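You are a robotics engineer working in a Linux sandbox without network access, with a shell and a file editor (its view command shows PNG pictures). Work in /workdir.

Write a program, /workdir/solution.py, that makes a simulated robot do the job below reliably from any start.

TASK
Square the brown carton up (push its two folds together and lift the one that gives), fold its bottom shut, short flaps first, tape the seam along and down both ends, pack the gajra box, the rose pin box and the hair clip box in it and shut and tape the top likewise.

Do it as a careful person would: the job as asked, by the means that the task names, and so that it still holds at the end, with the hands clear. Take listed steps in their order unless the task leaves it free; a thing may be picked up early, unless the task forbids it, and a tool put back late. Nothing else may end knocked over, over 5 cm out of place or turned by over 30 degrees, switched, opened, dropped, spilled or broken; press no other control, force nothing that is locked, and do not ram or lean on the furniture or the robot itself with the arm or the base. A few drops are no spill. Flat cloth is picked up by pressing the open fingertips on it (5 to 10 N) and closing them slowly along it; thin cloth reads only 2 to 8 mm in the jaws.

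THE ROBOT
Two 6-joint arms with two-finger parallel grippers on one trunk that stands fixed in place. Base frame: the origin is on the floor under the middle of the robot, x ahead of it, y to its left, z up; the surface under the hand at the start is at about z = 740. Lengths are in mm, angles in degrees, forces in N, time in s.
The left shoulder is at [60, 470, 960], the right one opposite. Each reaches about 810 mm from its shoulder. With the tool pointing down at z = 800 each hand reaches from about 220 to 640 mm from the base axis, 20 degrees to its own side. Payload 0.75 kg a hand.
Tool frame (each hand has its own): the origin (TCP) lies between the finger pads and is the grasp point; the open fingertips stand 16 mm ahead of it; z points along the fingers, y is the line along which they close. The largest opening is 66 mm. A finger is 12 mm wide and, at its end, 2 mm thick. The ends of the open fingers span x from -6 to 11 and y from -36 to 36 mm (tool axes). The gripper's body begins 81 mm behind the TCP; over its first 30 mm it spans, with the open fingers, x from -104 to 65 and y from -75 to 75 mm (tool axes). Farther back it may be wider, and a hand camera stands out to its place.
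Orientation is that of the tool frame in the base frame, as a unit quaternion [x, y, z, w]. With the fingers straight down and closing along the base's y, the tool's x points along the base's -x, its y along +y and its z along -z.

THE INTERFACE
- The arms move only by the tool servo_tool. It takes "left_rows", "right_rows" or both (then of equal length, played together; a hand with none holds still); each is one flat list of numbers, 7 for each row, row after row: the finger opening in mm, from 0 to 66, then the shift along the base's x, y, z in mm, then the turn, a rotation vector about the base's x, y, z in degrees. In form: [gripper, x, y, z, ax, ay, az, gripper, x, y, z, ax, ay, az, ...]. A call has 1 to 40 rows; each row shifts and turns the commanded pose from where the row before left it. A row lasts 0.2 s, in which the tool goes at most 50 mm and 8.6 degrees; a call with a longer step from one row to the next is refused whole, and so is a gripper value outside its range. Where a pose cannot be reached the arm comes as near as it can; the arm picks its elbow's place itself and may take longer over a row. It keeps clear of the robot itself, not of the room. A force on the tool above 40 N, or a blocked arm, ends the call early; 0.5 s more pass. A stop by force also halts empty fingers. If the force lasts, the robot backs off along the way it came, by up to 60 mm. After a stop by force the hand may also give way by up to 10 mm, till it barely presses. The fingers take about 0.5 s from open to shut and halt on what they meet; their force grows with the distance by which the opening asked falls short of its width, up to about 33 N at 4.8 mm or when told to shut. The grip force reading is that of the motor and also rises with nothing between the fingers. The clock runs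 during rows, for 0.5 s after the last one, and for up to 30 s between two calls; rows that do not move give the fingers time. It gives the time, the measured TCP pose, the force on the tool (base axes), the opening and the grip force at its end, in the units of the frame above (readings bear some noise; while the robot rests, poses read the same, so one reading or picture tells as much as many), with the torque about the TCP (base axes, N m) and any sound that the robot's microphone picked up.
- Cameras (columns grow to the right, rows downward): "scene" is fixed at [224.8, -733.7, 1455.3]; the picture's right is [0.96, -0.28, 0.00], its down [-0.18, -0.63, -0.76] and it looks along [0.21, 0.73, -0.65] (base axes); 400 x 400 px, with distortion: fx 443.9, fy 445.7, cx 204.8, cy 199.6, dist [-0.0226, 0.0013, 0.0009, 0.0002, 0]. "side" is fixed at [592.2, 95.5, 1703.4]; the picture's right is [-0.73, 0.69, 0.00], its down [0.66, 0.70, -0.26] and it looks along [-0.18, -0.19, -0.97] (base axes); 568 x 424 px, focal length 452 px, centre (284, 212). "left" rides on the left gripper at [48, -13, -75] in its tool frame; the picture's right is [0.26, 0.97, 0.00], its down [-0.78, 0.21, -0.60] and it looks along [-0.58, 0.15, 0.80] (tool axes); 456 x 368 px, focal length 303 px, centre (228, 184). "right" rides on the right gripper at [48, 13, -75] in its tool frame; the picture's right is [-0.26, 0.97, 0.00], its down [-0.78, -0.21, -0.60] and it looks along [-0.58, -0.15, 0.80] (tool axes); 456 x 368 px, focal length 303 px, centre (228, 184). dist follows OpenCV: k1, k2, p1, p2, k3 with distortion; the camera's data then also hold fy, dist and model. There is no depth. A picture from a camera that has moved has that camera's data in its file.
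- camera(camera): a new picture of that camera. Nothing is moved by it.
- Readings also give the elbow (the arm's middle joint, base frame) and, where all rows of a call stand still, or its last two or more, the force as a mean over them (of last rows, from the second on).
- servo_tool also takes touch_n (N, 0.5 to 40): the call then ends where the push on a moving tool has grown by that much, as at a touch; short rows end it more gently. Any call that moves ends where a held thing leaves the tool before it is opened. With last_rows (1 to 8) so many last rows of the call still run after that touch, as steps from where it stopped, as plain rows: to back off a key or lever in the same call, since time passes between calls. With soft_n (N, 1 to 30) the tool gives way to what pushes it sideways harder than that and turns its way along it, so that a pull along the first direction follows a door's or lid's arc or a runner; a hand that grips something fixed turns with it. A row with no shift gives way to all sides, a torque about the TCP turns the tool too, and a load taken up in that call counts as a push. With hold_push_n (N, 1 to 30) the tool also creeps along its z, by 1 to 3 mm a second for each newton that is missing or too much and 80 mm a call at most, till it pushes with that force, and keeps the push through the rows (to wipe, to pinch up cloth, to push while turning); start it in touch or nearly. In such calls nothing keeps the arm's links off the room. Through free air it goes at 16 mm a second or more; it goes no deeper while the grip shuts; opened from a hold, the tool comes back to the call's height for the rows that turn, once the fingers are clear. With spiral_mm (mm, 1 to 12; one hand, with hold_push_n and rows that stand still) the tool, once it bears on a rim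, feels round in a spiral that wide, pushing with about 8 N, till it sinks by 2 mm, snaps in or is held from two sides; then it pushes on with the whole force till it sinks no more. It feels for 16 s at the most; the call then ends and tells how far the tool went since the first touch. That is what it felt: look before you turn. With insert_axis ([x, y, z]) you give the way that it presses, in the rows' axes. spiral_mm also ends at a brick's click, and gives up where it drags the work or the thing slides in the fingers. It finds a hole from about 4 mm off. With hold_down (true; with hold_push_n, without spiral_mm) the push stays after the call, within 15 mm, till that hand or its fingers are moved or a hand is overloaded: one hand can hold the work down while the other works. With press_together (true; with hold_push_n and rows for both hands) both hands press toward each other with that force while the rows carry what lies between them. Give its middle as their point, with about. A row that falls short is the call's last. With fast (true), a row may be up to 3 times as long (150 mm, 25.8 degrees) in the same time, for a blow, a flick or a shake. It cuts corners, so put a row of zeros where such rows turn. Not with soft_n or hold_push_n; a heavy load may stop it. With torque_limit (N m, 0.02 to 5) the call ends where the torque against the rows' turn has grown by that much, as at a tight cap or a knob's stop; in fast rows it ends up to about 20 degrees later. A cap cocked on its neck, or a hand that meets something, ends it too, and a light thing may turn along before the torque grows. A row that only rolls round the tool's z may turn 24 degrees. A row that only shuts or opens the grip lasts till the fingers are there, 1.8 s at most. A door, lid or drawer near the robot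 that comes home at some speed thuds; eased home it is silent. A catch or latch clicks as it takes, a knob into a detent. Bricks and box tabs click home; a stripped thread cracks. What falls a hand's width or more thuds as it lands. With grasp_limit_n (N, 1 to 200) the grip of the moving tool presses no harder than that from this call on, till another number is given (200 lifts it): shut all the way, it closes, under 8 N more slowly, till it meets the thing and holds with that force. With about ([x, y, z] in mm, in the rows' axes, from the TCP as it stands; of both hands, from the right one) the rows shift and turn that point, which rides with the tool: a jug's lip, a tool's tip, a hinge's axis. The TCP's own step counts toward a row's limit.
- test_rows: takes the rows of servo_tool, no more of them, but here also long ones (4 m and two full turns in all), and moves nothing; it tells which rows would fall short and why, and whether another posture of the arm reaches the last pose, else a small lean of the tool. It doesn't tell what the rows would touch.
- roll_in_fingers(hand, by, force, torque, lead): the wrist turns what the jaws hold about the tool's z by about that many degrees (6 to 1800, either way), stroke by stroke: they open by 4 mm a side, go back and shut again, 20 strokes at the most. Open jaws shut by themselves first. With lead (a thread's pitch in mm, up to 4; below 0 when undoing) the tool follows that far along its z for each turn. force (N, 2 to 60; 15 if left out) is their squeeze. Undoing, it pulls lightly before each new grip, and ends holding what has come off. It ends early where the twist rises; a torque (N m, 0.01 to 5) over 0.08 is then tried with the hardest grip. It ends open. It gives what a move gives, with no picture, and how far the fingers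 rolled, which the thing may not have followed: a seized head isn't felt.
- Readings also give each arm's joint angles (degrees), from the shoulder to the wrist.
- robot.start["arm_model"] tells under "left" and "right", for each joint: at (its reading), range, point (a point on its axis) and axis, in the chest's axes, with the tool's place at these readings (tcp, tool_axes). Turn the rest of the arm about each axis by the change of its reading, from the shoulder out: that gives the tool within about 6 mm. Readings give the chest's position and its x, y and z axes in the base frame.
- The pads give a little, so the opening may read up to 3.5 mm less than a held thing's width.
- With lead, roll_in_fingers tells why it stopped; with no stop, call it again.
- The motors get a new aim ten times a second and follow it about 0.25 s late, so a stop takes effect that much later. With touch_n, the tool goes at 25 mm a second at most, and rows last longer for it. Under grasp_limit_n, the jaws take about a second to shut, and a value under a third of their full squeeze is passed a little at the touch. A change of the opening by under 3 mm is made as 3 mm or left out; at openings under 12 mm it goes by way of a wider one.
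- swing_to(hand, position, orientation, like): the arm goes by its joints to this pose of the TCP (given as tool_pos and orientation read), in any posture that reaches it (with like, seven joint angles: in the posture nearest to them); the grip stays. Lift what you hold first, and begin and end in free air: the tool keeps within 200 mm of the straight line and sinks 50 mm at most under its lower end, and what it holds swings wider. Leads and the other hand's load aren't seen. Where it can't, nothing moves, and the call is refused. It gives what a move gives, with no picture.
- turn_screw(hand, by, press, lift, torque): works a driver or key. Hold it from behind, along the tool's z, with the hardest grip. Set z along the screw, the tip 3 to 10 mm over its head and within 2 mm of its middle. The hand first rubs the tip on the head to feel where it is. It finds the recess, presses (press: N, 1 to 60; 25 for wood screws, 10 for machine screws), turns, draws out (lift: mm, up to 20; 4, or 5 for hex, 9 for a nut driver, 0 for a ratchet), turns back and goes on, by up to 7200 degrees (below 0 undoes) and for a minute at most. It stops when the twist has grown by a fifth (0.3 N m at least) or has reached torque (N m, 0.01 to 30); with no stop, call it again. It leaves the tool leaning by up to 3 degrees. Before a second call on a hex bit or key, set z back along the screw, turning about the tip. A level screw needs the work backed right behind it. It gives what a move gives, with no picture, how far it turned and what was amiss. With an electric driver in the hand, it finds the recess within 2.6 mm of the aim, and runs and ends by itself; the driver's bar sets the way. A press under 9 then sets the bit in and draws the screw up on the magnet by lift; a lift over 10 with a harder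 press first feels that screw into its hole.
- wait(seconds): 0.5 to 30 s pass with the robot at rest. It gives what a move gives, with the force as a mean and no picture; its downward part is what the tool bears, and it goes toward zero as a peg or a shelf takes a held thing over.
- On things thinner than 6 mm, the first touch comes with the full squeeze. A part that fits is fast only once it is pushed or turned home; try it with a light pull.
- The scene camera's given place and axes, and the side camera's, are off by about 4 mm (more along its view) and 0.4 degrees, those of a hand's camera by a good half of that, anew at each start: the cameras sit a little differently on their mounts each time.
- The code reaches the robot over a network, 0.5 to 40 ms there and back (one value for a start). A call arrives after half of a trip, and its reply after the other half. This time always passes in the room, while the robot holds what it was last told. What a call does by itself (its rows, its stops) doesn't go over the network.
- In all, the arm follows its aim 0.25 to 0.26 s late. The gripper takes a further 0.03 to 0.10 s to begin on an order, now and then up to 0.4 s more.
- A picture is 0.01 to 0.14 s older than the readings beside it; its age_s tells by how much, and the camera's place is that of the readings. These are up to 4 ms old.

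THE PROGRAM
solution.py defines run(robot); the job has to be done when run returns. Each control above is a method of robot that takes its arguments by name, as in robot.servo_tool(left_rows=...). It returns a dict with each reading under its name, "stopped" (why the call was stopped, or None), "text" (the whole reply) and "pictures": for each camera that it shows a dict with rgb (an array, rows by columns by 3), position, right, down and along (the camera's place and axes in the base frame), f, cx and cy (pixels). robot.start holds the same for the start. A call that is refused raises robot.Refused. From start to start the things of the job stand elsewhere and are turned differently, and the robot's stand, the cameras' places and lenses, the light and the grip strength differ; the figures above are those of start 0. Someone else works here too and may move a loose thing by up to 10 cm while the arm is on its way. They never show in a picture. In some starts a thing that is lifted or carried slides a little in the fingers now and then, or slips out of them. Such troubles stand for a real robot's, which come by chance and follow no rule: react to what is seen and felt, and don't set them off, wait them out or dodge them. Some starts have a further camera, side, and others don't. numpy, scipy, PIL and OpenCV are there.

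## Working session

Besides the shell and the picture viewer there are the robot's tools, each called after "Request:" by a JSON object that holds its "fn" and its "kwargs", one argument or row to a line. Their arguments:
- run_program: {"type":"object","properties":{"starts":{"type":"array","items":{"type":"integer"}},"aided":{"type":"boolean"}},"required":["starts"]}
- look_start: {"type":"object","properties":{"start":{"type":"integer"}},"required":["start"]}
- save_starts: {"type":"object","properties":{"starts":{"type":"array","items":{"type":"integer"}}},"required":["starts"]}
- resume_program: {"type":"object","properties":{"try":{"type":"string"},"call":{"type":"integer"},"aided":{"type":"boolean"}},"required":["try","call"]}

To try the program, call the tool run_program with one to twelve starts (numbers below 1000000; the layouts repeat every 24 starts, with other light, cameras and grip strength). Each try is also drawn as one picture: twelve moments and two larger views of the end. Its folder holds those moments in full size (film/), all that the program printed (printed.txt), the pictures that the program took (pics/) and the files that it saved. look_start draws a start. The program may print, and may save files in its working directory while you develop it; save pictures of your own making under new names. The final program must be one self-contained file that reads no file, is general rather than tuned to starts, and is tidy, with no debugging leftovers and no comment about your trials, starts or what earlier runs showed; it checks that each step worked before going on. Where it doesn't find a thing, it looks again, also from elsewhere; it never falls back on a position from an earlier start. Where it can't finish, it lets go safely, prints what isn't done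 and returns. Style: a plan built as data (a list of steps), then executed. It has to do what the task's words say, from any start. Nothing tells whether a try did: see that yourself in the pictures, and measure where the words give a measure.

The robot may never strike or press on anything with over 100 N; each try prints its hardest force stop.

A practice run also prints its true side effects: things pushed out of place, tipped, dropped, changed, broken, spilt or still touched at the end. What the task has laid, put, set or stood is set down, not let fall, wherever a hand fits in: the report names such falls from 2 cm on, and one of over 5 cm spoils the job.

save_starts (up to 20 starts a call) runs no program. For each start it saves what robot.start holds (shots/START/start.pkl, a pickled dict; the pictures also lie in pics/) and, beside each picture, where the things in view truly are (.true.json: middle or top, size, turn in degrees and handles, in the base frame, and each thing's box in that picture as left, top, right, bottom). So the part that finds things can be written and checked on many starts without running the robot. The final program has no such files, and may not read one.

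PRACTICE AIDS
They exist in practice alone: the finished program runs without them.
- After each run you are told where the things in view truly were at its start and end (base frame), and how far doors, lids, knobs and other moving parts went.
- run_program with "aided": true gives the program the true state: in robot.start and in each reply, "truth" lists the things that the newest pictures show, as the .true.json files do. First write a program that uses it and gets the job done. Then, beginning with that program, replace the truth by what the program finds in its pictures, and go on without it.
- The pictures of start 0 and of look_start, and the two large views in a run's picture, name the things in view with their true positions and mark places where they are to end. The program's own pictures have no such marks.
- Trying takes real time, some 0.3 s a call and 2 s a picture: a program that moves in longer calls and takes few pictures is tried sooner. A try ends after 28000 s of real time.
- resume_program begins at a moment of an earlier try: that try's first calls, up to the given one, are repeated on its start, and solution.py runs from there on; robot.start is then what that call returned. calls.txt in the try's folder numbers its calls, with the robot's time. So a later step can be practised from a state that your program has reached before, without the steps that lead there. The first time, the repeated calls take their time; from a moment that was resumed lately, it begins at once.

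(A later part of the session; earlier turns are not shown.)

```bash
cd /workdir && ls && wc -l src/*.py && cat src/head.py src/core.py
```

```text
b.py
bak
core.py
crop.py
d1.py
dev.py
dry.py
dry2.py
dump.py
e1.py
e10.py
e10b.py
e11.py
e12.py
e12b.py
e13.py
e14.py
e15.py
e16.py
e17.py
e18.py
e19.py
e2.py
e20.py
e21.py
e22.py
e23.py
e24.py
e25.py
e26.py
e27.py
e28.py
e29.py
e3.py
e30.py
e31.py
e4.py
e5.py
e6.py
e7.py
e8.py
e9.py
ed.py
f2.py
flap.py
fric.py
fric2.py
g2.py
g3.py
gun.py
jl.py
last.sh
lay.py
lib0.py
log.txt
mk.sh
mont.py
pics
res.py
runs
sc2.py
sc3.py
sc4.py
sc5.py
sc6.py
scan.py
shots
sil.py
solution.py
src
start0
t1.py
t10.py
t11.py
t12.py
t13.py
t14.py
t15.py
t16.py
t2.py
t3.py
t4.py
t5.py
t6.py
t7.py
t8.py
t9.py
v
vis.py
x1.py
x2.py
  300 src/core.py
  129 src/dev.py
  305 src/eyes.py
   10 src/head.py
  817 src/job.py
   84 src/moves.py
  189 src/shapes.py
 1834 total
"""Squares up a flat carton, folds and tapes its bottom, packs three boxes in it, and folds and tapes its top."""

import re
from dataclasses import dataclass, replace
from itertools import product

import cv2
import numpy as np
from scipy.optimize import least_squares
from scipy.spatial.transform import Rotation

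# ---------------------------------------------------------------- geometry

X, Y, Z = np.eye(3)
HANDS = ("left", "right")
TABLE = 740.0


def vec(*values):
    return np.array(values, float)


def unit(v):
    return np.asarray(v, float) / np.linalg.norm(v)


def level(v):
    """The horizontal direction of a vector."""
    return unit(vec(v[0], v[1], 0))


def az(degrees):
    """The horizontal direction with this azimuth."""
    return vec(np.cos(np.radians(degrees)), np.sin(np.radians(degrees)), 0)


def azimuth(v):
    return np.degrees(np.arctan2(v[1], v[0]))


def wrap(degrees, period=360):
    return (degrees + period / 2) % period - period / 2


def sin(degrees):
    return np.sin(np.radians(degrees))


def cos(degrees):
    return np.cos(np.radians(degrees))


def rmat(rotation_vector):
    return Rotation.from_rotvec(rotation_vector, degrees=True).as_matrix()


def rvec(R):
    return Rotation.from_matrix(R).as_rotvec(degrees=True)


def rot(axis, degrees):
    x, y, z = unit(axis)
    K = np.array([[0, -z, y], [z, 0, -x], [-y, x, 0]])
    return np.eye(3) + sin(degrees) * K + (1 - cos(degrees)) * K @ K


def slerp(A, B, t):
    return rmat(rvec(B @ A.T) * t) @ A


def tool(z, y):
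    """The tool frame whose fingers point along z and close along y."""
    z = unit(z)
    y = unit(y - z * np.dot(y, z))
    return np.column_stack([np.cross(y, z), y, z])


def leaning(d, tilt):
    """Fingers side by side, tilted from straight down toward the direction d."""
    return tool(unit(d) * sin(tilt) - Z * cos(tilt), np.cross(Z, d))


DOWN = tool(-Z, Y)
HALF_TURN = rot(Z, 180)

# ---------------------------------------------------------------- the arms

SHOULDER = {"left": vec(60, 470, 960), "right": vec(60, -470, 960)}
MIRROR = {"left": -1, "right": 1}
UPPER_ARM, FOREARM, HAND, TIP = vec(60, 0, 300), 300.0, 215.7, 16.0
FLANGE = np.array([[0, 0, 1], [0, 1, 0], [-1, 0, 0.0]])
STIFFNESS = vec(60, 250, 220, 30, 100, 30)  # N m per radian
FRICTION = vec(0.28, 0.57, 0.49, 0.11, 0.10, 0.27)  # degrees that a moving joint trails
SAG = vec(0, 1.0, 1.25, 7.0, 5.0, 0)  # degrees per metre of lever


def chain(hand, q):
    """Fingertip place, tool frame, and each joint's place and axis at joint angles q."""
    s = MIRROR[hand]
    waist = rot(Z, s * q[0])
    elbow = SHOULDER[hand] + waist @ rot(Y, q[1]) @ UPPER_ARM
    fore = waist @ rot(Y, q[1] + q[2] - 90) @ rot(X, s * q[3])
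    wrist = elbow + fore[:, 0] * FOREARM
    R = fore @ rot(Y, q[4]) @ rot(X, s * q[5]) @ FLANGE
    places = np.array([SHOULDER[hand], SHOULDER[hand], elbow, wrist, wrist, wrist])
    axes = np.array([s * Z, waist[:, 1], waist[:, 1], s * fore[:, 0], fore[:, 1], s * R[:, 2]])
    return wrist + R[:, 2] * HAND, R, places, axes


def joints(hand, tip, R, near=None):
    """Joint angles for a fingertip pose, with the wrist bent down or else as near as may be to other angles.
    Beyond the reach they are those of the stretched arm."""
    s = MIRROR[hand]
    w = tip - R[:, 2] * HAND - SHOULDER[hand]
    upper = np.linalg.norm(UPPER_ARM)
    d = min(np.linalg.norm(w), upper + FOREARM - 1)
    at_shoulder = np.degrees(np.arccos((upper**2 + d**2 - FOREARM**2) / (2 * upper * d)))
    at_elbow = np.degrees(np.arccos((upper**2 + FOREARM**2 - d**2) / (2 * upper * FOREARM)))
    crank = np.degrees(np.arctan2(UPPER_ARM[0], UPPER_ARM[2]))
    q2 = 90 - np.degrees(np.arctan2(w[2], np.hypot(w[0], w[1]))) - at_shoulder - crank
    q3 = 180 - at_elbow + crank
    M = (rot(Z, azimuth(w)) @ rot(Y, q2 + q3 - 90)).T @ R @ FLANGE.T
    q4, q6 = np.degrees(np.arctan2([M[1, 0], M[0, 1]], [-M[2, 0], M[0, 2]]))
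    q = vec(s * azimuth(w), q2, q3, s * q4, np.degrees(np.arccos(np.clip(M[0, 0], -1, 1))), s * q6)
    if near is None:
        return q
    both = [near + wrap(p - near) for p in (q, q * vec(1, 1, 1, 1, -1, 1) + vec(0, 0, 0, 180, 0, 180))]
    return min(both, key=lambda p: np.abs(p - near).sum())


def margin(hand, ways, near=None):
    """How far, roughly in degrees, a path stays from the arm's limits (below 0: beyond them)."""
    least = np.inf
    for a, b in zip([ways[0]] + ways, ways):
        count = 1 + int(max(np.linalg.norm(b.tip - a.tip) / 40, np.linalg.norm(rvec(b.R @ a.R.T)) / 15))
        for t in np.arange(1, count + 1) / count:
            tip, R = a.tip + (b.tip - a.tip) * t, slerp(a.R, b.R, t)
            q = near = joints(hand, tip, R, near)
            reach = np.linalg.norm(tip - R[:, 2] * HAND - SHOULDER[hand])
            least = min(least, (597 - reach) / 2, 68 - q[1], 150 - q[2], 168 - abs(q[3]),
                        116 - q[4], q[4] + 98, abs(q[4]) - 12, 171 - abs(q[5]))
    return least


def give(hand, q, push):
    """Degrees by which the joints yield to the arm's weight and to the hand's push."""
    tip, R, places, axes = chain(hand, q)

    def lever(point, force):
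        return np.sum(np.cross(point - places, force) * axes, axis=1) / 1000

    elbow, wrist = places[2], places[3]
    weight = (lever(wrist + R[:, 2] * 80, -Z) + lever((elbow + wrist) / 2, -Z) * vec(0, 1, 1, 0, 0, 0)
              + lever(elbow, -Z) * vec(0, 1.5, 0, 0, 0, 0))
    return SAG * weight - np.degrees(lever(tip, push) / STIFFNESS)


class Way:
    """A waypoint: fingertip place, tool frame, opening (None keeps it) and the hand's push."""

    def __init__(self, tip, R, grip=None, push=(0, 0, 0)):
        self.tip, self.R, self.grip, self.push = np.asarray(tip, float), R, grip, np.asarray(push, float)

    def shifted(self, by, grip=None, push=(0, 0, 0)):
        return Way(self.tip + by, self.R, grip, push)

    def toward(self, end, share):
        return Way(self.tip + (end.tip - self.tip) * share, slerp(self.R, end.R, share),
                   self.grip if end.grip is None else end.grip, self.push + (end.push - self.push) * share)


class Trouble(Exception):
    """A step did not work."""


class Rig:
    """Moves the fingertips along waypoints, making up for the joints' zero errors, sag and friction."""

    def __init__(self, robot):
        self.robot = robot
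        self.reading = robot.start
        self.sent, self.goal, self.q, self.aim, self.slack = {}, {}, {}, {}, {}
        self.zero = {hand: np.zeros(6) for hand in HANDS}
        self.relaxed, self.rips = set(), 0
        for hand in HANDS:
            self.restart(hand, 66.0)
            self.sent[hand] = (vec(*self.reading[hand + "_tool_pos"]) + Z * 8, DOWN)

    def note(self, reply):
        self.reading = reply
        self.rips += reply.get("heard", "").count("rip")
        return reply

    def read_angles(self, hand):
        R = Rotation.from_quat(self.reading[hand + "_orientation"]).as_matrix()
        rough = np.delete(vec(*self.reading[hand + "_joint angles"]), 2)
        return joints(hand, vec(*self.reading[hand + "_tool_pos"]) + R[:, 2] * TIP, R, rough)

    def angles(self, hand):
        return self.read_angles(hand) + self.zero[hand]

    def pose(self, hand):
        return chain(hand, self.angles(hand))[:2]

    def set_zero(self, hand, zero):
        self.q[hand], self.zero[hand] = self.q[hand] + zero - self.zero[hand], zero
        self.goal[hand] = Way(*chain(hand, self.q[hand])[:2], self.goal[hand].grip)

    def force(self, hand):
        return vec(*self.reading.get(hand + "_mean force", self.reading[hand + "_ft_force"]))

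    def lag(self, hand):
        return self.pose(hand)[0] - self.goal[hand].tip

    def width(self, hand):
        return self.reading[hand + "_grip_width"]

    def restart(self, hand, grip):
        """After a stop the robot takes the measured pose as its command."""
        self.goal[hand] = Way(*self.pose(hand), grip)
        q = self.q[hand] = self.angles(hand)
        self.aim[hand], self.slack[hand] = q - self.zero[hand] - give(hand, q, np.zeros(3)), np.zeros(6)
        self.sent[hand] = self.command(hand, self.goal[hand])

    def command(self, hand, way):
        """The TCP pose to ask for so that the hand gets to this waypoint."""
        q = self.q[hand] = joints(hand, way.tip, way.R, self.q[hand])
        aim = q - self.zero[hand] - give(hand, q, way.push)
        self.slack[hand] = np.clip(self.slack[hand] + (aim - self.aim[hand]) / 0.4, -1, 1)
        self.aim[hand] = aim
        tip, R = chain(hand, aim + FRICTION * self.slack[hand] * (abs(q[4]) > 8))[:2]
        return tip - R[:, 2] * TIP, R

    def subdivide(self, paths, step, turn):
        """The hands' waypoints side by side, in steps of a row's length."""
        plan, starts = [], self.goal
        for i in range(max(map(len, paths.values()))):
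            ends = {hand: path[min(i, len(path) - 1)] for hand, path in paths.items()}
            count = 1 + int(max(max(np.linalg.norm(end.tip - starts[hand].tip) / step,
                                    np.linalg.norm(rvec(end.R @ starts[hand].R.T)) / turn)
                                for hand, end in ends.items()) - 1e-6)
            plan += [{hand: starts[hand].toward(end, (j + 1) / count) for hand, end in ends.items()}
                     for j in range(count)]
            starts = plan[-1]
        return plan

    def play(self, plan, options):
        """Plays as much of a plan as fits in one call. Returns for each row how much of the plan lay before it."""
        held = {hand: self.goal[hand] for hand in self.relaxed}
        rows, marks = {hand: [] for hand in {**held, **plan[0]}}, []
        for mark, ways in enumerate(plan):
            if len(marks) > 34:
                break
            steps = {}
            for hand, way in {**held, **ways}.items():
                p, R = self.command(hand, way)
                steps[hand] = np.r_[p - self.sent[hand][0], rvec(R @ self.sent[hand][1].T)]
                self.goal[hand], self.sent[hand] = way, (p, R)
            parts = 1 + int(max(max(np.linalg.norm(s[:3]) / 48, np.linalg.norm(s[3:]) / 8.3) for s in steps.values()))
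            marks += [mark] * parts
            for hand, s in steps.items():
                rows[hand] += [float(self.goal[hand].grip), *(s / parts).tolist()] * parts
        self.relaxed = set()
        self.note(self.robot.servo_tool(**{hand + "_rows": rows[hand] for hand in rows}, **options))
        return marks

    def move(self, step=30, turn=6, rest=0, free=0, options=None, **paths):
        """Plays each hand's waypoints, together. A free move also corrects that share of what the model missed.
        Returns whether it ran to its end."""
        plan = self.subdivide({hand: path if isinstance(path, list) else [path] for hand, path in paths.items()},
                              step, turn)
        plan += plan[-1:] * rest
        while plan:
            widths = {hand: self.width(hand) for hand in paths}
            marks = self.play(plan, options or {})
            done, stop = marks[-1] + 1, self.reading["stopped"]
            if stop or any("out of reach" in key for key in self.reading):
                near = all(np.linalg.norm(self.lag(hand)) < 15 for hand in paths)
                kept = all(self.goal[hand].grip > 0 or widths[hand] < 1 or self.width(hand) > max(0.6 * widths[hand], 1)
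                           for hand in paths)
                goals, self.relaxed = dict(self.goal), set(HANDS)
                for hand in HANDS:
                    self.restart(hand, goals[hand].grip)
                if not ("left the tool" in stop and kept if stop else near):
                    self.goal.update({hand: goals[hand] for hand in HANDS if hand not in paths})
                    return False
                row = re.search(r"row (\d+)", stop or "")
                done = marks[min(int(row[1]), len(marks)) - 1] + 1 if row else done
                self.goal = goals
            plan = plan[done:]
        for hand in set(paths) - self.relaxed if free else ():
            (tip, R), goal, (p, S) = self.pose(hand), self.goal[hand], self.sent[hand]
            miss = tip - R[:, 2] * TIP - goal.tip + goal.R[:, 2] * TIP
            self.sent[hand] = (p + miss * free, S @ slerp(np.eye(3), goal.R.T @ R, free))
        return True

    def swing(self, hand, q, push=(0, 0, 0)):
        """Goes by the joints to a posture; unlike a move, this can pass the straight wrist."""
        self.q[hand], goal = q, Way(*chain(hand, q)[:2], self.goal[hand].grip, push)
        p, R = self.command(hand, goal)
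        self.note(self.robot.swing_to(hand=hand, position=p.tolist(), like=np.insert(self.aim[hand], 2, 0).tolist(),
                                      orientation=Rotation.from_matrix(R).as_quat().tolist()))
        self.sent[hand], self.goal[hand] = (p, R), goal

    def shift(self, hand, by, grip=None, **how):
        return self.move(**{hand: self.goal[hand].shifted(by, grip)}, **how)

    def grip(self, hand, opening, rest=3):
        goal = self.goal[hand]
        return self.move(**{hand: goal.shifted(0, opening, goal.push)}, rest=rest)
```

```bash
cd /workdir && cat src/shapes.py src/moves.py
```

```text
# ---------------------------------------------------------------- the things

BOXES = {"gajra box": vec(125, 52, 36), "hair clip box": vec(85, 50, 34), "rose pin box": vec(105, 45, 30)}
CARD = 3.5
LENGTH, WIDTH, FLAP = 200.0, 140.0, 70.0
SIDES, SHORT = ("near", "right", "far", "left"), ("near", "far")
SIGNS = np.array([(1, 1), (1, -1), (-1, -1), (-1, 1)])


def quad(middle, a, b):
    return middle + SIGNS[:, :1] * a + SIGNS[:, 1:] * b


class Block:
    """A solid cuboid."""

    def __init__(self, centre, R, size):
        self.centre, self.R, self.half = np.asarray(centre, float), R, np.asarray(size, float) / 2

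    def distance(self, points):
        beyond = np.abs((points - self.centre) @ self.R) - self.half
        return np.linalg.norm(np.maximum(beyond, 0), axis=-1) + np.minimum(beyond.max(axis=-1), 0)

    def faces(self):
        a = (self.R * self.half).T
        return np.array([quad(self.centre + s * a[i], a[i - 1], a[i - 2]) for i in range(3) for s in (1, -1)])


@dataclass
class Thing:
    """Something whose middle is at x, y and whose long side has the azimuth yaw."""
    x: float
    y: float
    yaw: float

    def at(self, along=0, across=0, z=TABLE):
        return vec(self.x, self.y, z) + az(self.yaw) * along + az(self.yaw + 90) * across

    def block(self, along, across, low, size):
        return Block(self.at(along, across, low + size[2] / 2), rot(Z, self.yaw), size)

    def faces(self):
        return np.concatenate([block.faces() for block in self.blocks()])

    def corners(self):
        return self.faces().reshape(-1, 3)

    def apart(self, other):
        """Roughly how far, in mm, this pose is from another."""
        return np.hypot(self.x - other.x, self.y - other.y) + abs(wrap(self.yaw - other.yaw, 180))


@dataclass
class Box(Thing):
    name: str
    size: np.ndarray
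    foot: float = TABLE

    def blocks(self):
        return [self.block(0, 0, self.foot, self.size)]


class Gun(Thing):
    """The tape gun as it lies, its nose toward yaw."""
    ROLLER = vec(141.5, -50.5, 0)
    MIDDLE = TABLE + 29

    def blocks(self):
        return [self.block(-89, -18, TABLE, (128, 22, 49)), self.block(35, 8.5, TABLE, (104, 104, 58)),
                self.block(115, -35, TABLE, (76, 56, 56))]

    def faces(self):
        """Its red parts: the handle and the hub."""
        rim = np.array([self.at(35, 8.5, TABLE + 56) + az(a) * 38 for a in range(0, 390, 30)])
        hub = [[rim[::3][:4].mean(axis=0), *rim[i:i + 3]] for i in range(0, 12, 2)]
        return np.concatenate([self.block(-89, -18, TABLE + 9, (128, 22, 40)).faces(), hub])


@dataclass
class Nose(Thing):
    """The taped nose of the hanging gun. It travels toward yaw and the handle leans that way. The roller lies aside
    to the left of x, y, z, and the nose is swung to the left."""
    z: float
    lean: float
    aside: float = 0.0
    swing: float = 0.0

    def axes(self):
        return gun_axes(az(self.yaw), self.lean) @ rot(Y, -self.swing)

    def faces(self):
        rim = np.array([vec(-100, 5, 0)] + [az(a) * 12.5 for a in range(-85, 96, 30)] + [vec(-100, 15, 0)])
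        band = np.array([[a + Z * 24, b + Z * 24, b - Z * 24, a - Z * 24] for a, b in zip(rim, rim[1:])])
        return self.at(0, self.aside, self.z) + band @ self.axes().T


@dataclass
class Turned(Thing):
    """Another thing, turned about a point by the rotation vector x, y, yaw."""
    thing: Thing
    pivot: np.ndarray

    def turn(self):
        return rmat([self.x, self.y, self.yaw])

    def faces(self):
        return self.pivot + (self.thing.faces() - self.pivot) @ self.turn().T


class Leaflet(Thing):
    """The leaning sheet, given by the middle of its foot, with yaw pointing to its back."""

    def blocks(self):
        R = rot(Z, self.yaw) @ rot(Y, 36)
        return [Block(self.at() + R @ vec(60, 0, 164), R, (120, 420, 328))]


@dataclass
class Carton(Thing):
    """The carton: lying, standing bottom up on its top flaps, or upright. Shear is the angle between its walls.
    Standing, its yaw points to the robot, and the last four tell how far the upper flaps are folded in."""
    stance: str = "lying"
    shear: float = 2.0
    near: float = 0.0
    right: float = 0.0
    far: float = 0.0
    left: float = 0.0

    def frame(self):
        """Its middle, and the directions of the long walls, the short walls and the tube."""
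        e = az(self.yaw)
        if self.stance == "lying":
            n, z = Z, TABLE + CARD + WIDTH / 2 * sin(self.shear)
        else:
            n, z = np.cross(Z, e), TABLE + (116 if self.stance == "bottom up" else 52.5)
        return vec(self.x, self.y, z), e, e * cos(self.shear) + n * sin(self.shear), np.cross(e, n)

    def hinge(self, side, end=1):
        """The middle of a flap's crease and the outward normal of its wall."""
        middle, e, s, k = self.frame()
        sign = 1 if side in ("near", "right") else -1
        if side in SHORT:
            return middle + e * sign * LENGTH / 2 + k * end * 42, np.cross(s, k) * sign
        return middle + s * sign * WIDTH / 2 + k * end * 45.5, np.cross(k, e) * sign

    def faces(self):
        k, faces = self.frame()[3], []
        for side in SIDES:
            (upper, out), lower = self.hinge(side), self.hinge(side, -1)[0]
            along = np.cross(k, out) * (WIDTH if side in SHORT else LENGTH) / 2
            faces.append(quad((upper + lower) / 2 + out * CARD, along * 1.03, (upper - lower) / 2))
            for end, crease, angle in ((1, upper, getattr(self, side)), (-1, lower, 90 * (self.stance == "upright"))):
                up, face = k * end * cos(angle) - out * sin(angle), out * cos(angle) + k * end * sin(angle)
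                faces.append(quad(crease + up * FLAP / 2 + face * CARD * 0.7, along, up * FLAP / 2))
        return np.array(faces)

    def corners(self):
        if self.shear > 5:
            return super().corners()
        profile = ((-170, 0), (30, 0), (170, 5), (170, 12), (-30, 12), (-170, 7))
        return np.array([self.at(along, across, TABLE + z) for along, z in profile for across in (-116, 116)])

    def blocks(self):
        R = rot(Z, self.yaw)
        corners = self.corners() @ R
        low, high = corners.min(axis=0), corners.max(axis=0)
        return [Block(R @ (low + high) / 2, R, high - low)]


def hand_points(opening):
    """Points on the outside of a gripper, from the fingertips in the tool's axes."""
    points = [(x, side * (opening / 2 + 2 + 0.31 * d), -d) for d in (0, 15, 30, 48, 65)
              for x in (-6 - 0.34 * d, 0, 6 + 0.43 * d) for side in (1, -1)]
    points += [(x, y, -d) for d in (88, 111) for x in (-33, 0, 33) for y in (-75, -38, 0, 38, 75)]
    points += [(65, y, -d) for d in (81, 111) for y in (-25, 0, 25)]
    points += [(x, y, -d) for d in (111, 151) for x in (-55, -108) for y in (-22, 22)]
    points += [(x, y, -d) for d in (165, 216) for x, y in 28 * SIGNS]
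    return np.array(points)


def arm_blocks(hand, q):
    """A gripper's fingers, body and cameras, its wrist and its forearm."""
    tip, R, places, axes = chain(hand, q)
    parts = (((3, 0, -45), (50, 60, 70)), ((0, 0, -100), (66, 150, 26)), ((50, 0, -96), (32, 50, 32)),
             ((-80, 0, -131), (56, 46, 42)), ((0, 0, -175), (60, 60, 130)))
    along = unit(places[3] - places[2])
    return [Block(tip + R @ centre, R, size) for centre, size in parts] + [
        Block((places[2] + places[3]) / 2, tool(along, axes[4]), (60, 70, FOREARM + 40))]

# ---------------------------------------------------------------- planning free moves


def clearance(ways, blocks, opening=None, load=None):
    """The least distance of a hand, and of the points it carries, from some blocks."""
    points = []
    for way in ways:
        opening = opening if way.grip is None else way.grip
        local = hand_points(opening or 0) if load is None else np.r_[hand_points(opening or 0), load]
        points.append(way.tip + local @ way.R.T)
    return min([block.distance(np.concatenate(points)).min() for block in blocks], default=np.inf)


def ease(hand, ways, blocks):
    """Up to 24 for a path that keeps off the arm's limits and the blocks; 0 where it cannot be taken."""
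    room = min(clearance(ways, blocks), 12)
    play = min(margin(hand, ways), 12) if room > 0 else 0
    return room + play if play > 0 else 0


def choose(hand, options, blocks=()):
    """Of (cost, waypoints, result) options, the result that is easiest for its cost."""
    best = (-np.inf, None)
    for cost, ways, result in sorted(options, key=lambda option: option[0]):
        if 24 - cost <= best[0]:
            break
        value = ease(hand, ways, blocks)
        if value and value - cost > best[0]:
            best = (value - cost, result)
    return best[1]


def joint_path(hand, stops):
    """Joint angles in small steps through these postures."""
    path = []
    for a, b in zip(stops, stops[1:]):
        count = 1 + int(np.abs((b - a) / vec(4, 5, 5, 7, 7, 7)).max())
        path += [a + (b - a) * t for t in np.arange(1, count + 1) / count]
    return path


def route(hand, first, last, blocks, opening, load=None):
    """Postures to pass between two postures so as to keep clear of the blocks."""
    def lifted(q, height):
        tip, R = chain(hand, q)[:2]
        return joints(hand, tip + Z * height, R, q)

    def room(path):
        return clearance([Way(*chain(hand, q)[:2]) for q in path], blocks, opening, load)

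    enough, best = min(25, room([first, last]) - 3), (-np.inf, None)
    for up, over, back in sorted(product((0, 50, 110, 180), (0, 50, 110, 180), (0, 15, 35)),
                                 key=lambda option: option[0] + option[1] + 6 * option[2]):
        a, b = lifted(first, up), lifted(last, over)
        stops = [first, a, (a + b) / 2 - vec(0, back, 0, 0, 0, 0), b, last]
        if all(np.all(np.abs(q - stop)[3:] < 45) and q[4] < 122 for q, stop in ((a, first), (b, last))):
            best = max(best, (room(joint_path(hand, stops)), stops), key=lambda option: option[0])
        if best[0] >= enough:
            break
    return best[1]


def box_grip(box, tilt=0, along=0, side=0, depth=20):
    """The fingertips' pose for holding a box across its width."""
    return Way(box.at(along, 0, box.foot + box.size[2] - depth), rot(az(box.yaw), side) @ leaning(az(box.yaw), tilt))


def carried(way, frame):
    """A function that gives the waypoint for other places of a frame (origin, axes) that is fixed to the hand."""
    tip, R = frame[1].T @ (way.tip - frame[0]), frame[1].T @ way.R
    return lambda origin, axes, **more: Way(origin + axes @ tip, axes @ R, **more)


def wall_frame(carton):
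    """The frame of the long wall by which the carton is stood up and carried."""
    (hinge, out), k = carton.hinge("right"), carton.frame()[3]
    return hinge, np.column_stack([np.cross(out, k), out, k])


def gun_axes(t, lean):
    """The axes of the gun hanging nose down, leaning toward the direction t in which it travels."""
    nose, flank = -Z * cos(lean) - t * sin(lean), np.cross(Z, t)
    return np.column_stack([nose, np.cross(flank, nose), flank])
```

```bash
cd /workdir && cat src/eyes.py
```

```text
# ---------------------------------------------------------------- seeing

# hue of (log R/G, log G/B), how far it may stray either way, and the least saturation
COLOURS = {"carton": (56, 15, 0.22), "gajra box": (-25, 17, 0.2), "hair clip box": (84, 13, 0.35),
           "rose pin box": (152, 30, 0.16), "red": (5, 13, 0.5), "tape": (56, 16, 0.5)}
PLATE = np.array([quad(vec(x, y, 830), X * 60, Y * 100) for x in (112, -8) for y in range(-600, 601, 200)])


def colour_of(thing):
    return {Gun: "red", Nose: "tape", Carton: "carton"}.get(type(thing)) or thing.name


class View:
    """A picture with its camera."""

    def __init__(self, camera, picture, q=None):
        self.camera, self.lens, self.q = camera, picture, q
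        self.place(np.zeros(6))
        self.log = np.log(cv2.GaussianBlur(picture["rgb"].astype(np.float32), (0, 0), 0.6) + 6)
        self.clear = np.ones(self.log.shape[:2], np.float32)
        self.white, self.doubt = np.zeros(3, np.float32), {}

    def place(self, mount, zero=None):
        """Corrects the camera's pose by a shift and a turn on its mount, and by its arm's zero errors."""
        axes = vec(*(self.lens[key] for key in ("right", "down", "along")))
        self.origin, self.axes = self.lens["position"] + mount[:3] @ axes, rmat(mount[3:]) @ axes
        if zero is not None:
            (read, A), (true, B) = (chain(self.camera, q)[:2] for q in (self.q, self.q + zero))
            self.origin, self.axes = true + B @ A.T @ (self.origin - read), self.axes @ A @ B.T

    def project(self, points):
        p = (points - self.origin) @ self.axes.T
        p = p[..., :2] / np.maximum(p[..., 2:], 8)
        r2 = np.minimum((p**2).sum(axis=-1, keepdims=True), 1)
        p = p * (1 + self.lens.get("dist", [0])[0] * r2)
        return p * (self.lens["f"], self.lens.get("fy", self.lens["f"])) + (self.lens["cx"] - 0.5, self.lens["cy"] - 0.5)

    def sample(self, image, points):
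        pixels = self.project(points).astype(np.float32)
        return cv2.remap(image, pixels[..., 0], pixels[..., 1], cv2.INTER_LINEAR)

    def outline(self, faces, corner=(0, 0), shape=None, zoom=1):
        """The mask of these faces in the picture, or in an enlarged window of it."""
        mask = np.zeros(shape or self.clear.shape, np.uint8)
        for face in np.rint(((self.project(faces) - corner + 0.5) * zoom - 0.5) * 16).astype(np.int32):
            cv2.fillConvexPoly(mask, face, 1, shift=4)
        return mask

    def hide(self, points, radius):
        """Leaves out what balls round these points cover."""
        for pixel, depth in zip(self.project(points), (points - self.origin) @ self.axes[2]):
            if depth > radius:
                cv2.circle(self.clear, tuple(pixel.astype(int).tolist()), int(self.lens["f"] * radius / depth + 1), 0, -1)

    def hide_arm(self, hand, q, opening):
        tip, R, places, _ = chain(hand, q)
        for a, b, radius in ((places[0] - Z * 110, places[0], 70), (places[0], places[2], 60),
                             (places[2], places[3], 45), (places[3], tip - R[:, 2] * 110, 42)):
            self.hide(np.linspace(a, b, 10), radius)
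        points = tip + hand_points(opening) @ R.T
        self.hide(points[:30], 12)
        self.hide(points[30:], 24)

    def evidence(self, colour):
        """For each pixel, from 1 where it has this colour to -1 where it has not; 0 where it tells nothing."""
        hue, stray, least = COLOURS[colour]
        r, g, b = np.moveaxis(self.log - self.white, 2, 0)
        along, across = (r - g) * cos(hue) + (g - b) * sin(hue), (g - b) * cos(hue) - (r - g) * sin(hue)
        bright = (self.log - self.white).mean(axis=2) * (colour in BOXES)
        least = least * np.clip(1 - 2 * bright, 0.5, 1)
        match = np.minimum((along - least) / (0.5 * least), (along * sin(stray) + 0.03 - np.abs(across)) / 0.05)
        glare = ((self.log.max(axis=2) > np.log(250)) | (bright > 0.3)) & (match < 0)
        known = self.clear * ~glare * ~self.doubt.get(colour, np.False_)
        return (np.clip(match, -1, 1) * known).astype(np.float32)

    def rim(self, thing, reach):
        """Points on a thing's outline, in its own axes, with the outline's normal and the pixel where its colour ends."""
        corners, evidence = thing.corners(), self.evidence(colour_of(thing))
        depths, pixels = (corners - self.origin) @ self.axes[2], self.project(corners)
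        if depths.min() < 30:
            return []
        hull, found = cv2.convexHull(pixels.astype(np.float32), returnPoints=False)[:, 0], []
        span = int(reach * self.lens["f"] / depths.mean()) + 5
        for i, j in zip(hull, np.roll(hull, -1)):
            count = min(int(np.linalg.norm(pixels[j] - pixels[i]) / 7), 14)
            for point in np.linspace(corners[i], corners[j], 2 * count + 1)[1::2]:
                normal = unit(pixels[j] - pixels[i])[::-1] * (1, -1)
                line = np.float32(self.project(point) + np.arange(-span, span, 0.25)[:, None] * normal)
                values = cv2.remap(evidence, line[None, :, 0], line[None, :, 1], cv2.INTER_LINEAR)[0]
                drop = np.convolve(values, np.arange(-14, 15).clip(-1, 1) / 28, "valid")
                if drop.max() > 0.7:
                    found.append(((point - thing.at()) @ rot(Z, thing.yaw), normal, line[14 + drop.argmax()]))
        return [np.array(column) for column in zip(*found)]


class Match:
    """Scores poses of a thing by how much of its colour they cover in some views."""

    def __init__(self, views, thing, reach):
        self.windows = []
        for view in views:
            evidence = view.evidence(colour_of(thing))
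            scale = view.lens["f"] / np.linalg.norm(thing.at() - view.origin)
            pixels, size = view.project(thing.faces()).reshape(-1, 2), evidence.shape[::-1]
            low = np.clip(pixels.min(axis=0) - reach * scale, 0, size).astype(int)
            high = np.clip(pixels.max(axis=0) + reach * scale, 0, size).astype(int)
            if (high - low).min() > 3:
                zoom = int(np.clip(350 // (high - low).max(), 1, 4))
                window = cv2.resize(evidence[low[1]:high[1], low[0]:high[0]], None, fx=zoom, fy=zoom)
                self.windows.append((view, low, zoom, window / (zoom * scale)**2))

    def score(self, thing, measure=lambda values: values):
        faces = thing.faces()
        return sum(float(measure(window[view.outline(faces, low, window.shape, zoom) > 0]).sum())
                   for view, low, zoom, window in self.windows)

    def share(self, thing):
        """The share of the thing's visible area that has its colour, and that area in mm²."""
        area = self.score(thing, np.abs)
        return 0.5 + 0.5 * self.score(thing) / (area + 1), area

    def climb(self, thing, step, least=0.4, keys=("x", "y", "yaw"), pull=0.1):
        """The best pose nearby; what the views leave open stays as it was."""
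        def value(shift):
            moved = replace(thing, **{key: getattr(thing, key) + d for key, d in zip(keys, shift)})
            return self.score(moved) - pull * shift @ shift, moved

        shift = np.zeros(len(keys))
        best, found = value(shift)
        while step >= least:
            before = best
            for move in np.concatenate([np.eye(len(keys)), -np.eye(len(keys))]) * step:
                score, moved = value(shift + move)
                if score > best:
                    best, found, shift = score, moved, shift + move
            step /= 1 if best > before else 2
        return found


def floor_grid(yaw, along, across, z=TABLE):
    return az(yaw) * along[:, None, None] + az(yaw + 90) * across[None, :, None] + Z * z


class Eyes:
    """Finds the things in the cameras' pictures."""

    def __init__(self, rig):
        self.rig = rig
        self.fixed = [name for name in ("side", "scene") if name in rig.robot.start["pictures"]]
        self.white, self.doubt = {}, {}
        self.mount = {name: np.zeros(6) for name in (*HANDS, *self.fixed)}
        self.first = [self.view(hand, rig.robot.start["pictures"].get(hand)) for hand in HANDS]

    def view(self, camera, picture=None):
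        picture = picture or self.rig.robot.camera(camera=camera)["pictures"][camera]
        view = View(camera, picture, self.rig.read_angles(camera) if camera in HANDS else None)
        view.place(self.mount[camera], self.rig.zero.get(camera))
        for hand in HANDS:
            if camera != hand:
                view.hide_arm(hand, self.rig.angles(hand), self.rig.width(hand))
        view.clear[view.outline(PLATE) > 0] = 0
        if camera not in self.white:
            grid = floor_grid(0, np.arange(260, 620, 6), np.arange(-520, 160, 6))
            colours = view.sample(view.log, grid)[view.sample(view.clear, grid) > 0.9]
            grey = colours[(np.ptp(colours, axis=1) < 0.3) & (colours.mean(axis=1) > np.log(85))]
            self.white[camera] = np.median(grey, axis=0) if len(grey) > 30 else np.full(3, 5, np.float32)
        view.white, view.doubt = self.white[camera], self.doubt.get(camera, {})
        if camera in HANDS:
            brightest, grey = view.log.max(axis=2), np.ptp(view.log - view.white, axis=2) < 0.45
            view.clear[brightest < view.log.mean() - np.where(grey, 0.3, 0.8)] = 0
        return view

    def views(self):
        return [self.view(camera) for camera in self.fixed]

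    def steps(self, views, yaw, along, across):
        """For each view, the change of colour in the direction yaw over the table's plane, and where it is known."""
        grid = floor_grid(yaw, along, across)
        for view in views:
            plain = view.clear * (np.ptp(view.log - view.white, axis=2) < 0.35)
            layers = np.dstack([view.log, plain])
            near, far = (np.mean([view.sample(layers, grid + az(yaw) * d * side) for d in (3, 8, 13)], axis=0)
                         for side in (-1, 1))
            yield (far - near)[..., :3], (near[..., 3] > 0.9) & (far[..., 3] > 0.6)

    def find_leaflet(self, views):
        along, across, found = np.arange(440, 760, 2.0), np.arange(-620, 260, 5.0), []
        for yaw in range(-14, 15, 2):
            rise = sum((np.clip(step.mean(axis=2), -0.1, 0.25) - 0.06) * known
                       for step, known in self.steps(views, yaw, along, across))
            rise = cv2.blur(rise, (84, 3), borderType=cv2.BORDER_CONSTANT)[:, 42:-42]
            i, j = np.unravel_index(rise.argmax(), rise.shape)
            found.append((rise.max(), *(az(yaw) * along[i] + az(yaw + 90) * across[j + 42])[:2], yaw))
        return Leaflet(*max(found)[1:])

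    def find_edge(self, views, yaw, along, across):
        """How far toward yaw the table's top goes."""
        strength = 0
        for step, known in self.steps(views, yaw, along, across):
            step = np.dstack([np.clip(step.mean(axis=2), -0.2, 0.2), 4 * np.clip(np.diff(step, axis=2), -0.05, 0.05)])
            strength = strength + np.sqrt(np.sum(cv2.blur(step * known[..., None], (15, 1))**2, axis=2)).sum(axis=1)
        strength = np.maximum(strength - np.median(strength), 0)
        first = np.argmax(strength > 0.7 * strength.max())
        return along[first + np.argmax(strength[first:first + 5])]

    def search(self, views, things, region):
        """The best of these shapes anywhere in a region of the table, or None."""
        xs, ys = np.arange(*region[0], 6.0), np.arange(*region[1], 6.0)
        size = things[0].corners()
        grid = floor_grid(0, xs, ys, size[:, 2].mean())
        seen = sum(view.sample(np.maximum(view.evidence(colour_of(things[0])), 0), grid) for view in views)
        seen = cv2.GaussianBlur(seen, (0, 0), size[:, :2].std(axis=0).mean() / 10)
        i, j = np.unravel_index(seen.argmax(), seen.shape)
        starts = [replace(thing, x=xs[i] + thing.x, y=ys[j] + thing.y) for thing in things]
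        match = Match(views, starts[0], 110)
        found = max((match.climb(start, 16, 4, pull=0) for start in starts), key=match.score)
        found = self.refine(views, found)
        for view in views if len(views) > 1 else ():
            found = found or self.search([view], things, region)
        return found

    def refine(self, views, thing, keys=("x", "y", "yaw"), step=4):
        """The pose near the given one, or None where the thing is not seen there."""
        match = Match(views, thing, 25 + 6 * step)
        found = match.climb(thing, step, keys=keys)
        share, area = match.share(found)
        return found if share > 0.55 and area > 1200 else None

    def out_of_view(self, hand):
        """A resting pose in which the arm hides little of the table."""
        grid, options = floor_grid(0, np.arange(250, 620, 20), np.arange(-600, 250, 20), 780), []
        for waist in (-40, -20, 0, 20):
            q = vec(waist, -22, 112, 0, 90, 0)
            views = [View(camera, self.rig.robot.start["pictures"][camera]) for camera in self.fixed]
            for view in views:
                view.hide_arm(hand, q, 66)
            options.append((sum(view.sample(view.clear, grid).mean() for view in views) - abs(waist - 10) / 4000, waist, q))
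        return Way(*chain(hand, max(options)[2])[:2], 66)

    def calibrate(self, views, things):
        """Finds the errors of the arms' joints and of the cameras' mounts from outlines seen from many sides.
        The things' poses, and how far blur moves each one's outline, are found along with them."""
        spread = np.concatenate([(1.3, 0.7, 0.7, 3.5, 2.5, 3)] * 2 + [(1.5, 1.5, 2, 0.2, 0.2, 0.2)] * 2
                                + [(3, 3, 5, 0.3, 0.3, 0.3)] * len(self.fixed) + [(12, 12, 5, 1)] * len(things))

        def arrange(x):
            zeros, mounts, shifts = np.split(x, (12, len(x) - 4 * len(things)))
            zeros, mounts = dict(zip(HANDS, zeros.reshape(-1, 6))), dict(zip(self.mount, mounts.reshape(-1, 6)))
            for view in views:
                view.place(mounts[view.camera], zeros.get(view.camera))
            return zeros, mounts, [(replace(thing, x=thing.x + dx, y=thing.y + dy, yaw=thing.yaw + turn), blur)
                                   for thing, (dx, dy, turn, blur) in zip(things, shifts.reshape(-1, 4))]

        def misses(x, rims):
            frames, parts = [(thing.at(), rot(Z, -thing.yaw), blur) for thing, blur in arrange(x)[2]], [4 * x / spread]
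            for view, i, points, normals, pixels in rims:
                origin, axes, blur = frames[i]
                parts.append(np.sum((view.project(origin + points @ axes) - pixels) * normals, axis=1) + blur)
            return np.concatenate(parts)

        def loss(z):
            """Outlying points count less; the expected spread counts in full."""
            soft = np.where(np.arange(len(z)) < len(spread), 0, z) + 1
            return np.array([2 * z / (1 + soft**0.5), soft**-0.5, np.where(soft > 1, -0.5 * soft**-1.5, 0)])

        x = np.zeros(len(spread))
        for reach in (45, 20, 10, 5):
            rims = [(view, i, *rim) for i, (thing, _) in enumerate(arrange(x)[2]) for view in views
                    if (rim := view.rim(thing, reach))]
            x = least_squares(misses, x, args=(rims,), loss=loss, f_scale=reach / 4, x_scale=spread, max_nfev=8).x
        zeros, self.mount, _ = arrange(x)
        for hand in HANDS:
            self.rig.set_zero(hand, zeros[hand])

    def learn_background(self, views, carton):
        """Notes what else has the carton's colour."""
        for view in views:
            brown = np.uint8(view.evidence("carton") > 0)
            brown[cv2.dilate(view.outline(carton.faces()), np.ones((9, 9))) > 0] = 0
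            self.doubt[view.camera] = {"carton": cv2.dilate(brown, np.ones((3, 3))) > 0}

    def close_look(self, hand, thing):
        """Where a thing is as the hand's own camera sees it; None if it is no longer there."""
        seen = self.refine([self.view(hand)], thing)
        return seen if seen and seen.apart(thing) < 25 else None

    def sight_along(self, carton):
        """Lines the camera of the left hand, which holds the carton's near end, up with the far end.
        Returns a function that finds the gun's nose over the seam in that camera."""
        empty = self.view("left")
        far = carton.at(-LENGTH / 2, 0, carton.hinge("left")[0][2])
        match = Match([empty], Box(*far[:2], carton.yaw, "carton", vec(10, WIDTH, CARD), far[2]), 70)
        turn = match.climb(Turned(0, 0, 0, carton, empty.origin), 4, 0.1, pull=1).turn()
        doubt = cv2.dilate(np.uint8(empty.evidence("tape") > 0), np.ones((5, 5))) > 0

        def find(nose):
            view = self.view("left")
            view.axes, view.doubt = view.axes @ turn, {"tape": doubt}
            match = Match([view], nose, 130)
            found = max((match.climb(replace(nose, aside=aside, swing=aside / 3.3), 8, keys=("aside", "z", "swing"))
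                         for aside in range(-75, 76, 25)), key=match.score)
            share, area = match.share(found)
            return found if share > 0.7 and area > 500 else None
        return find
```

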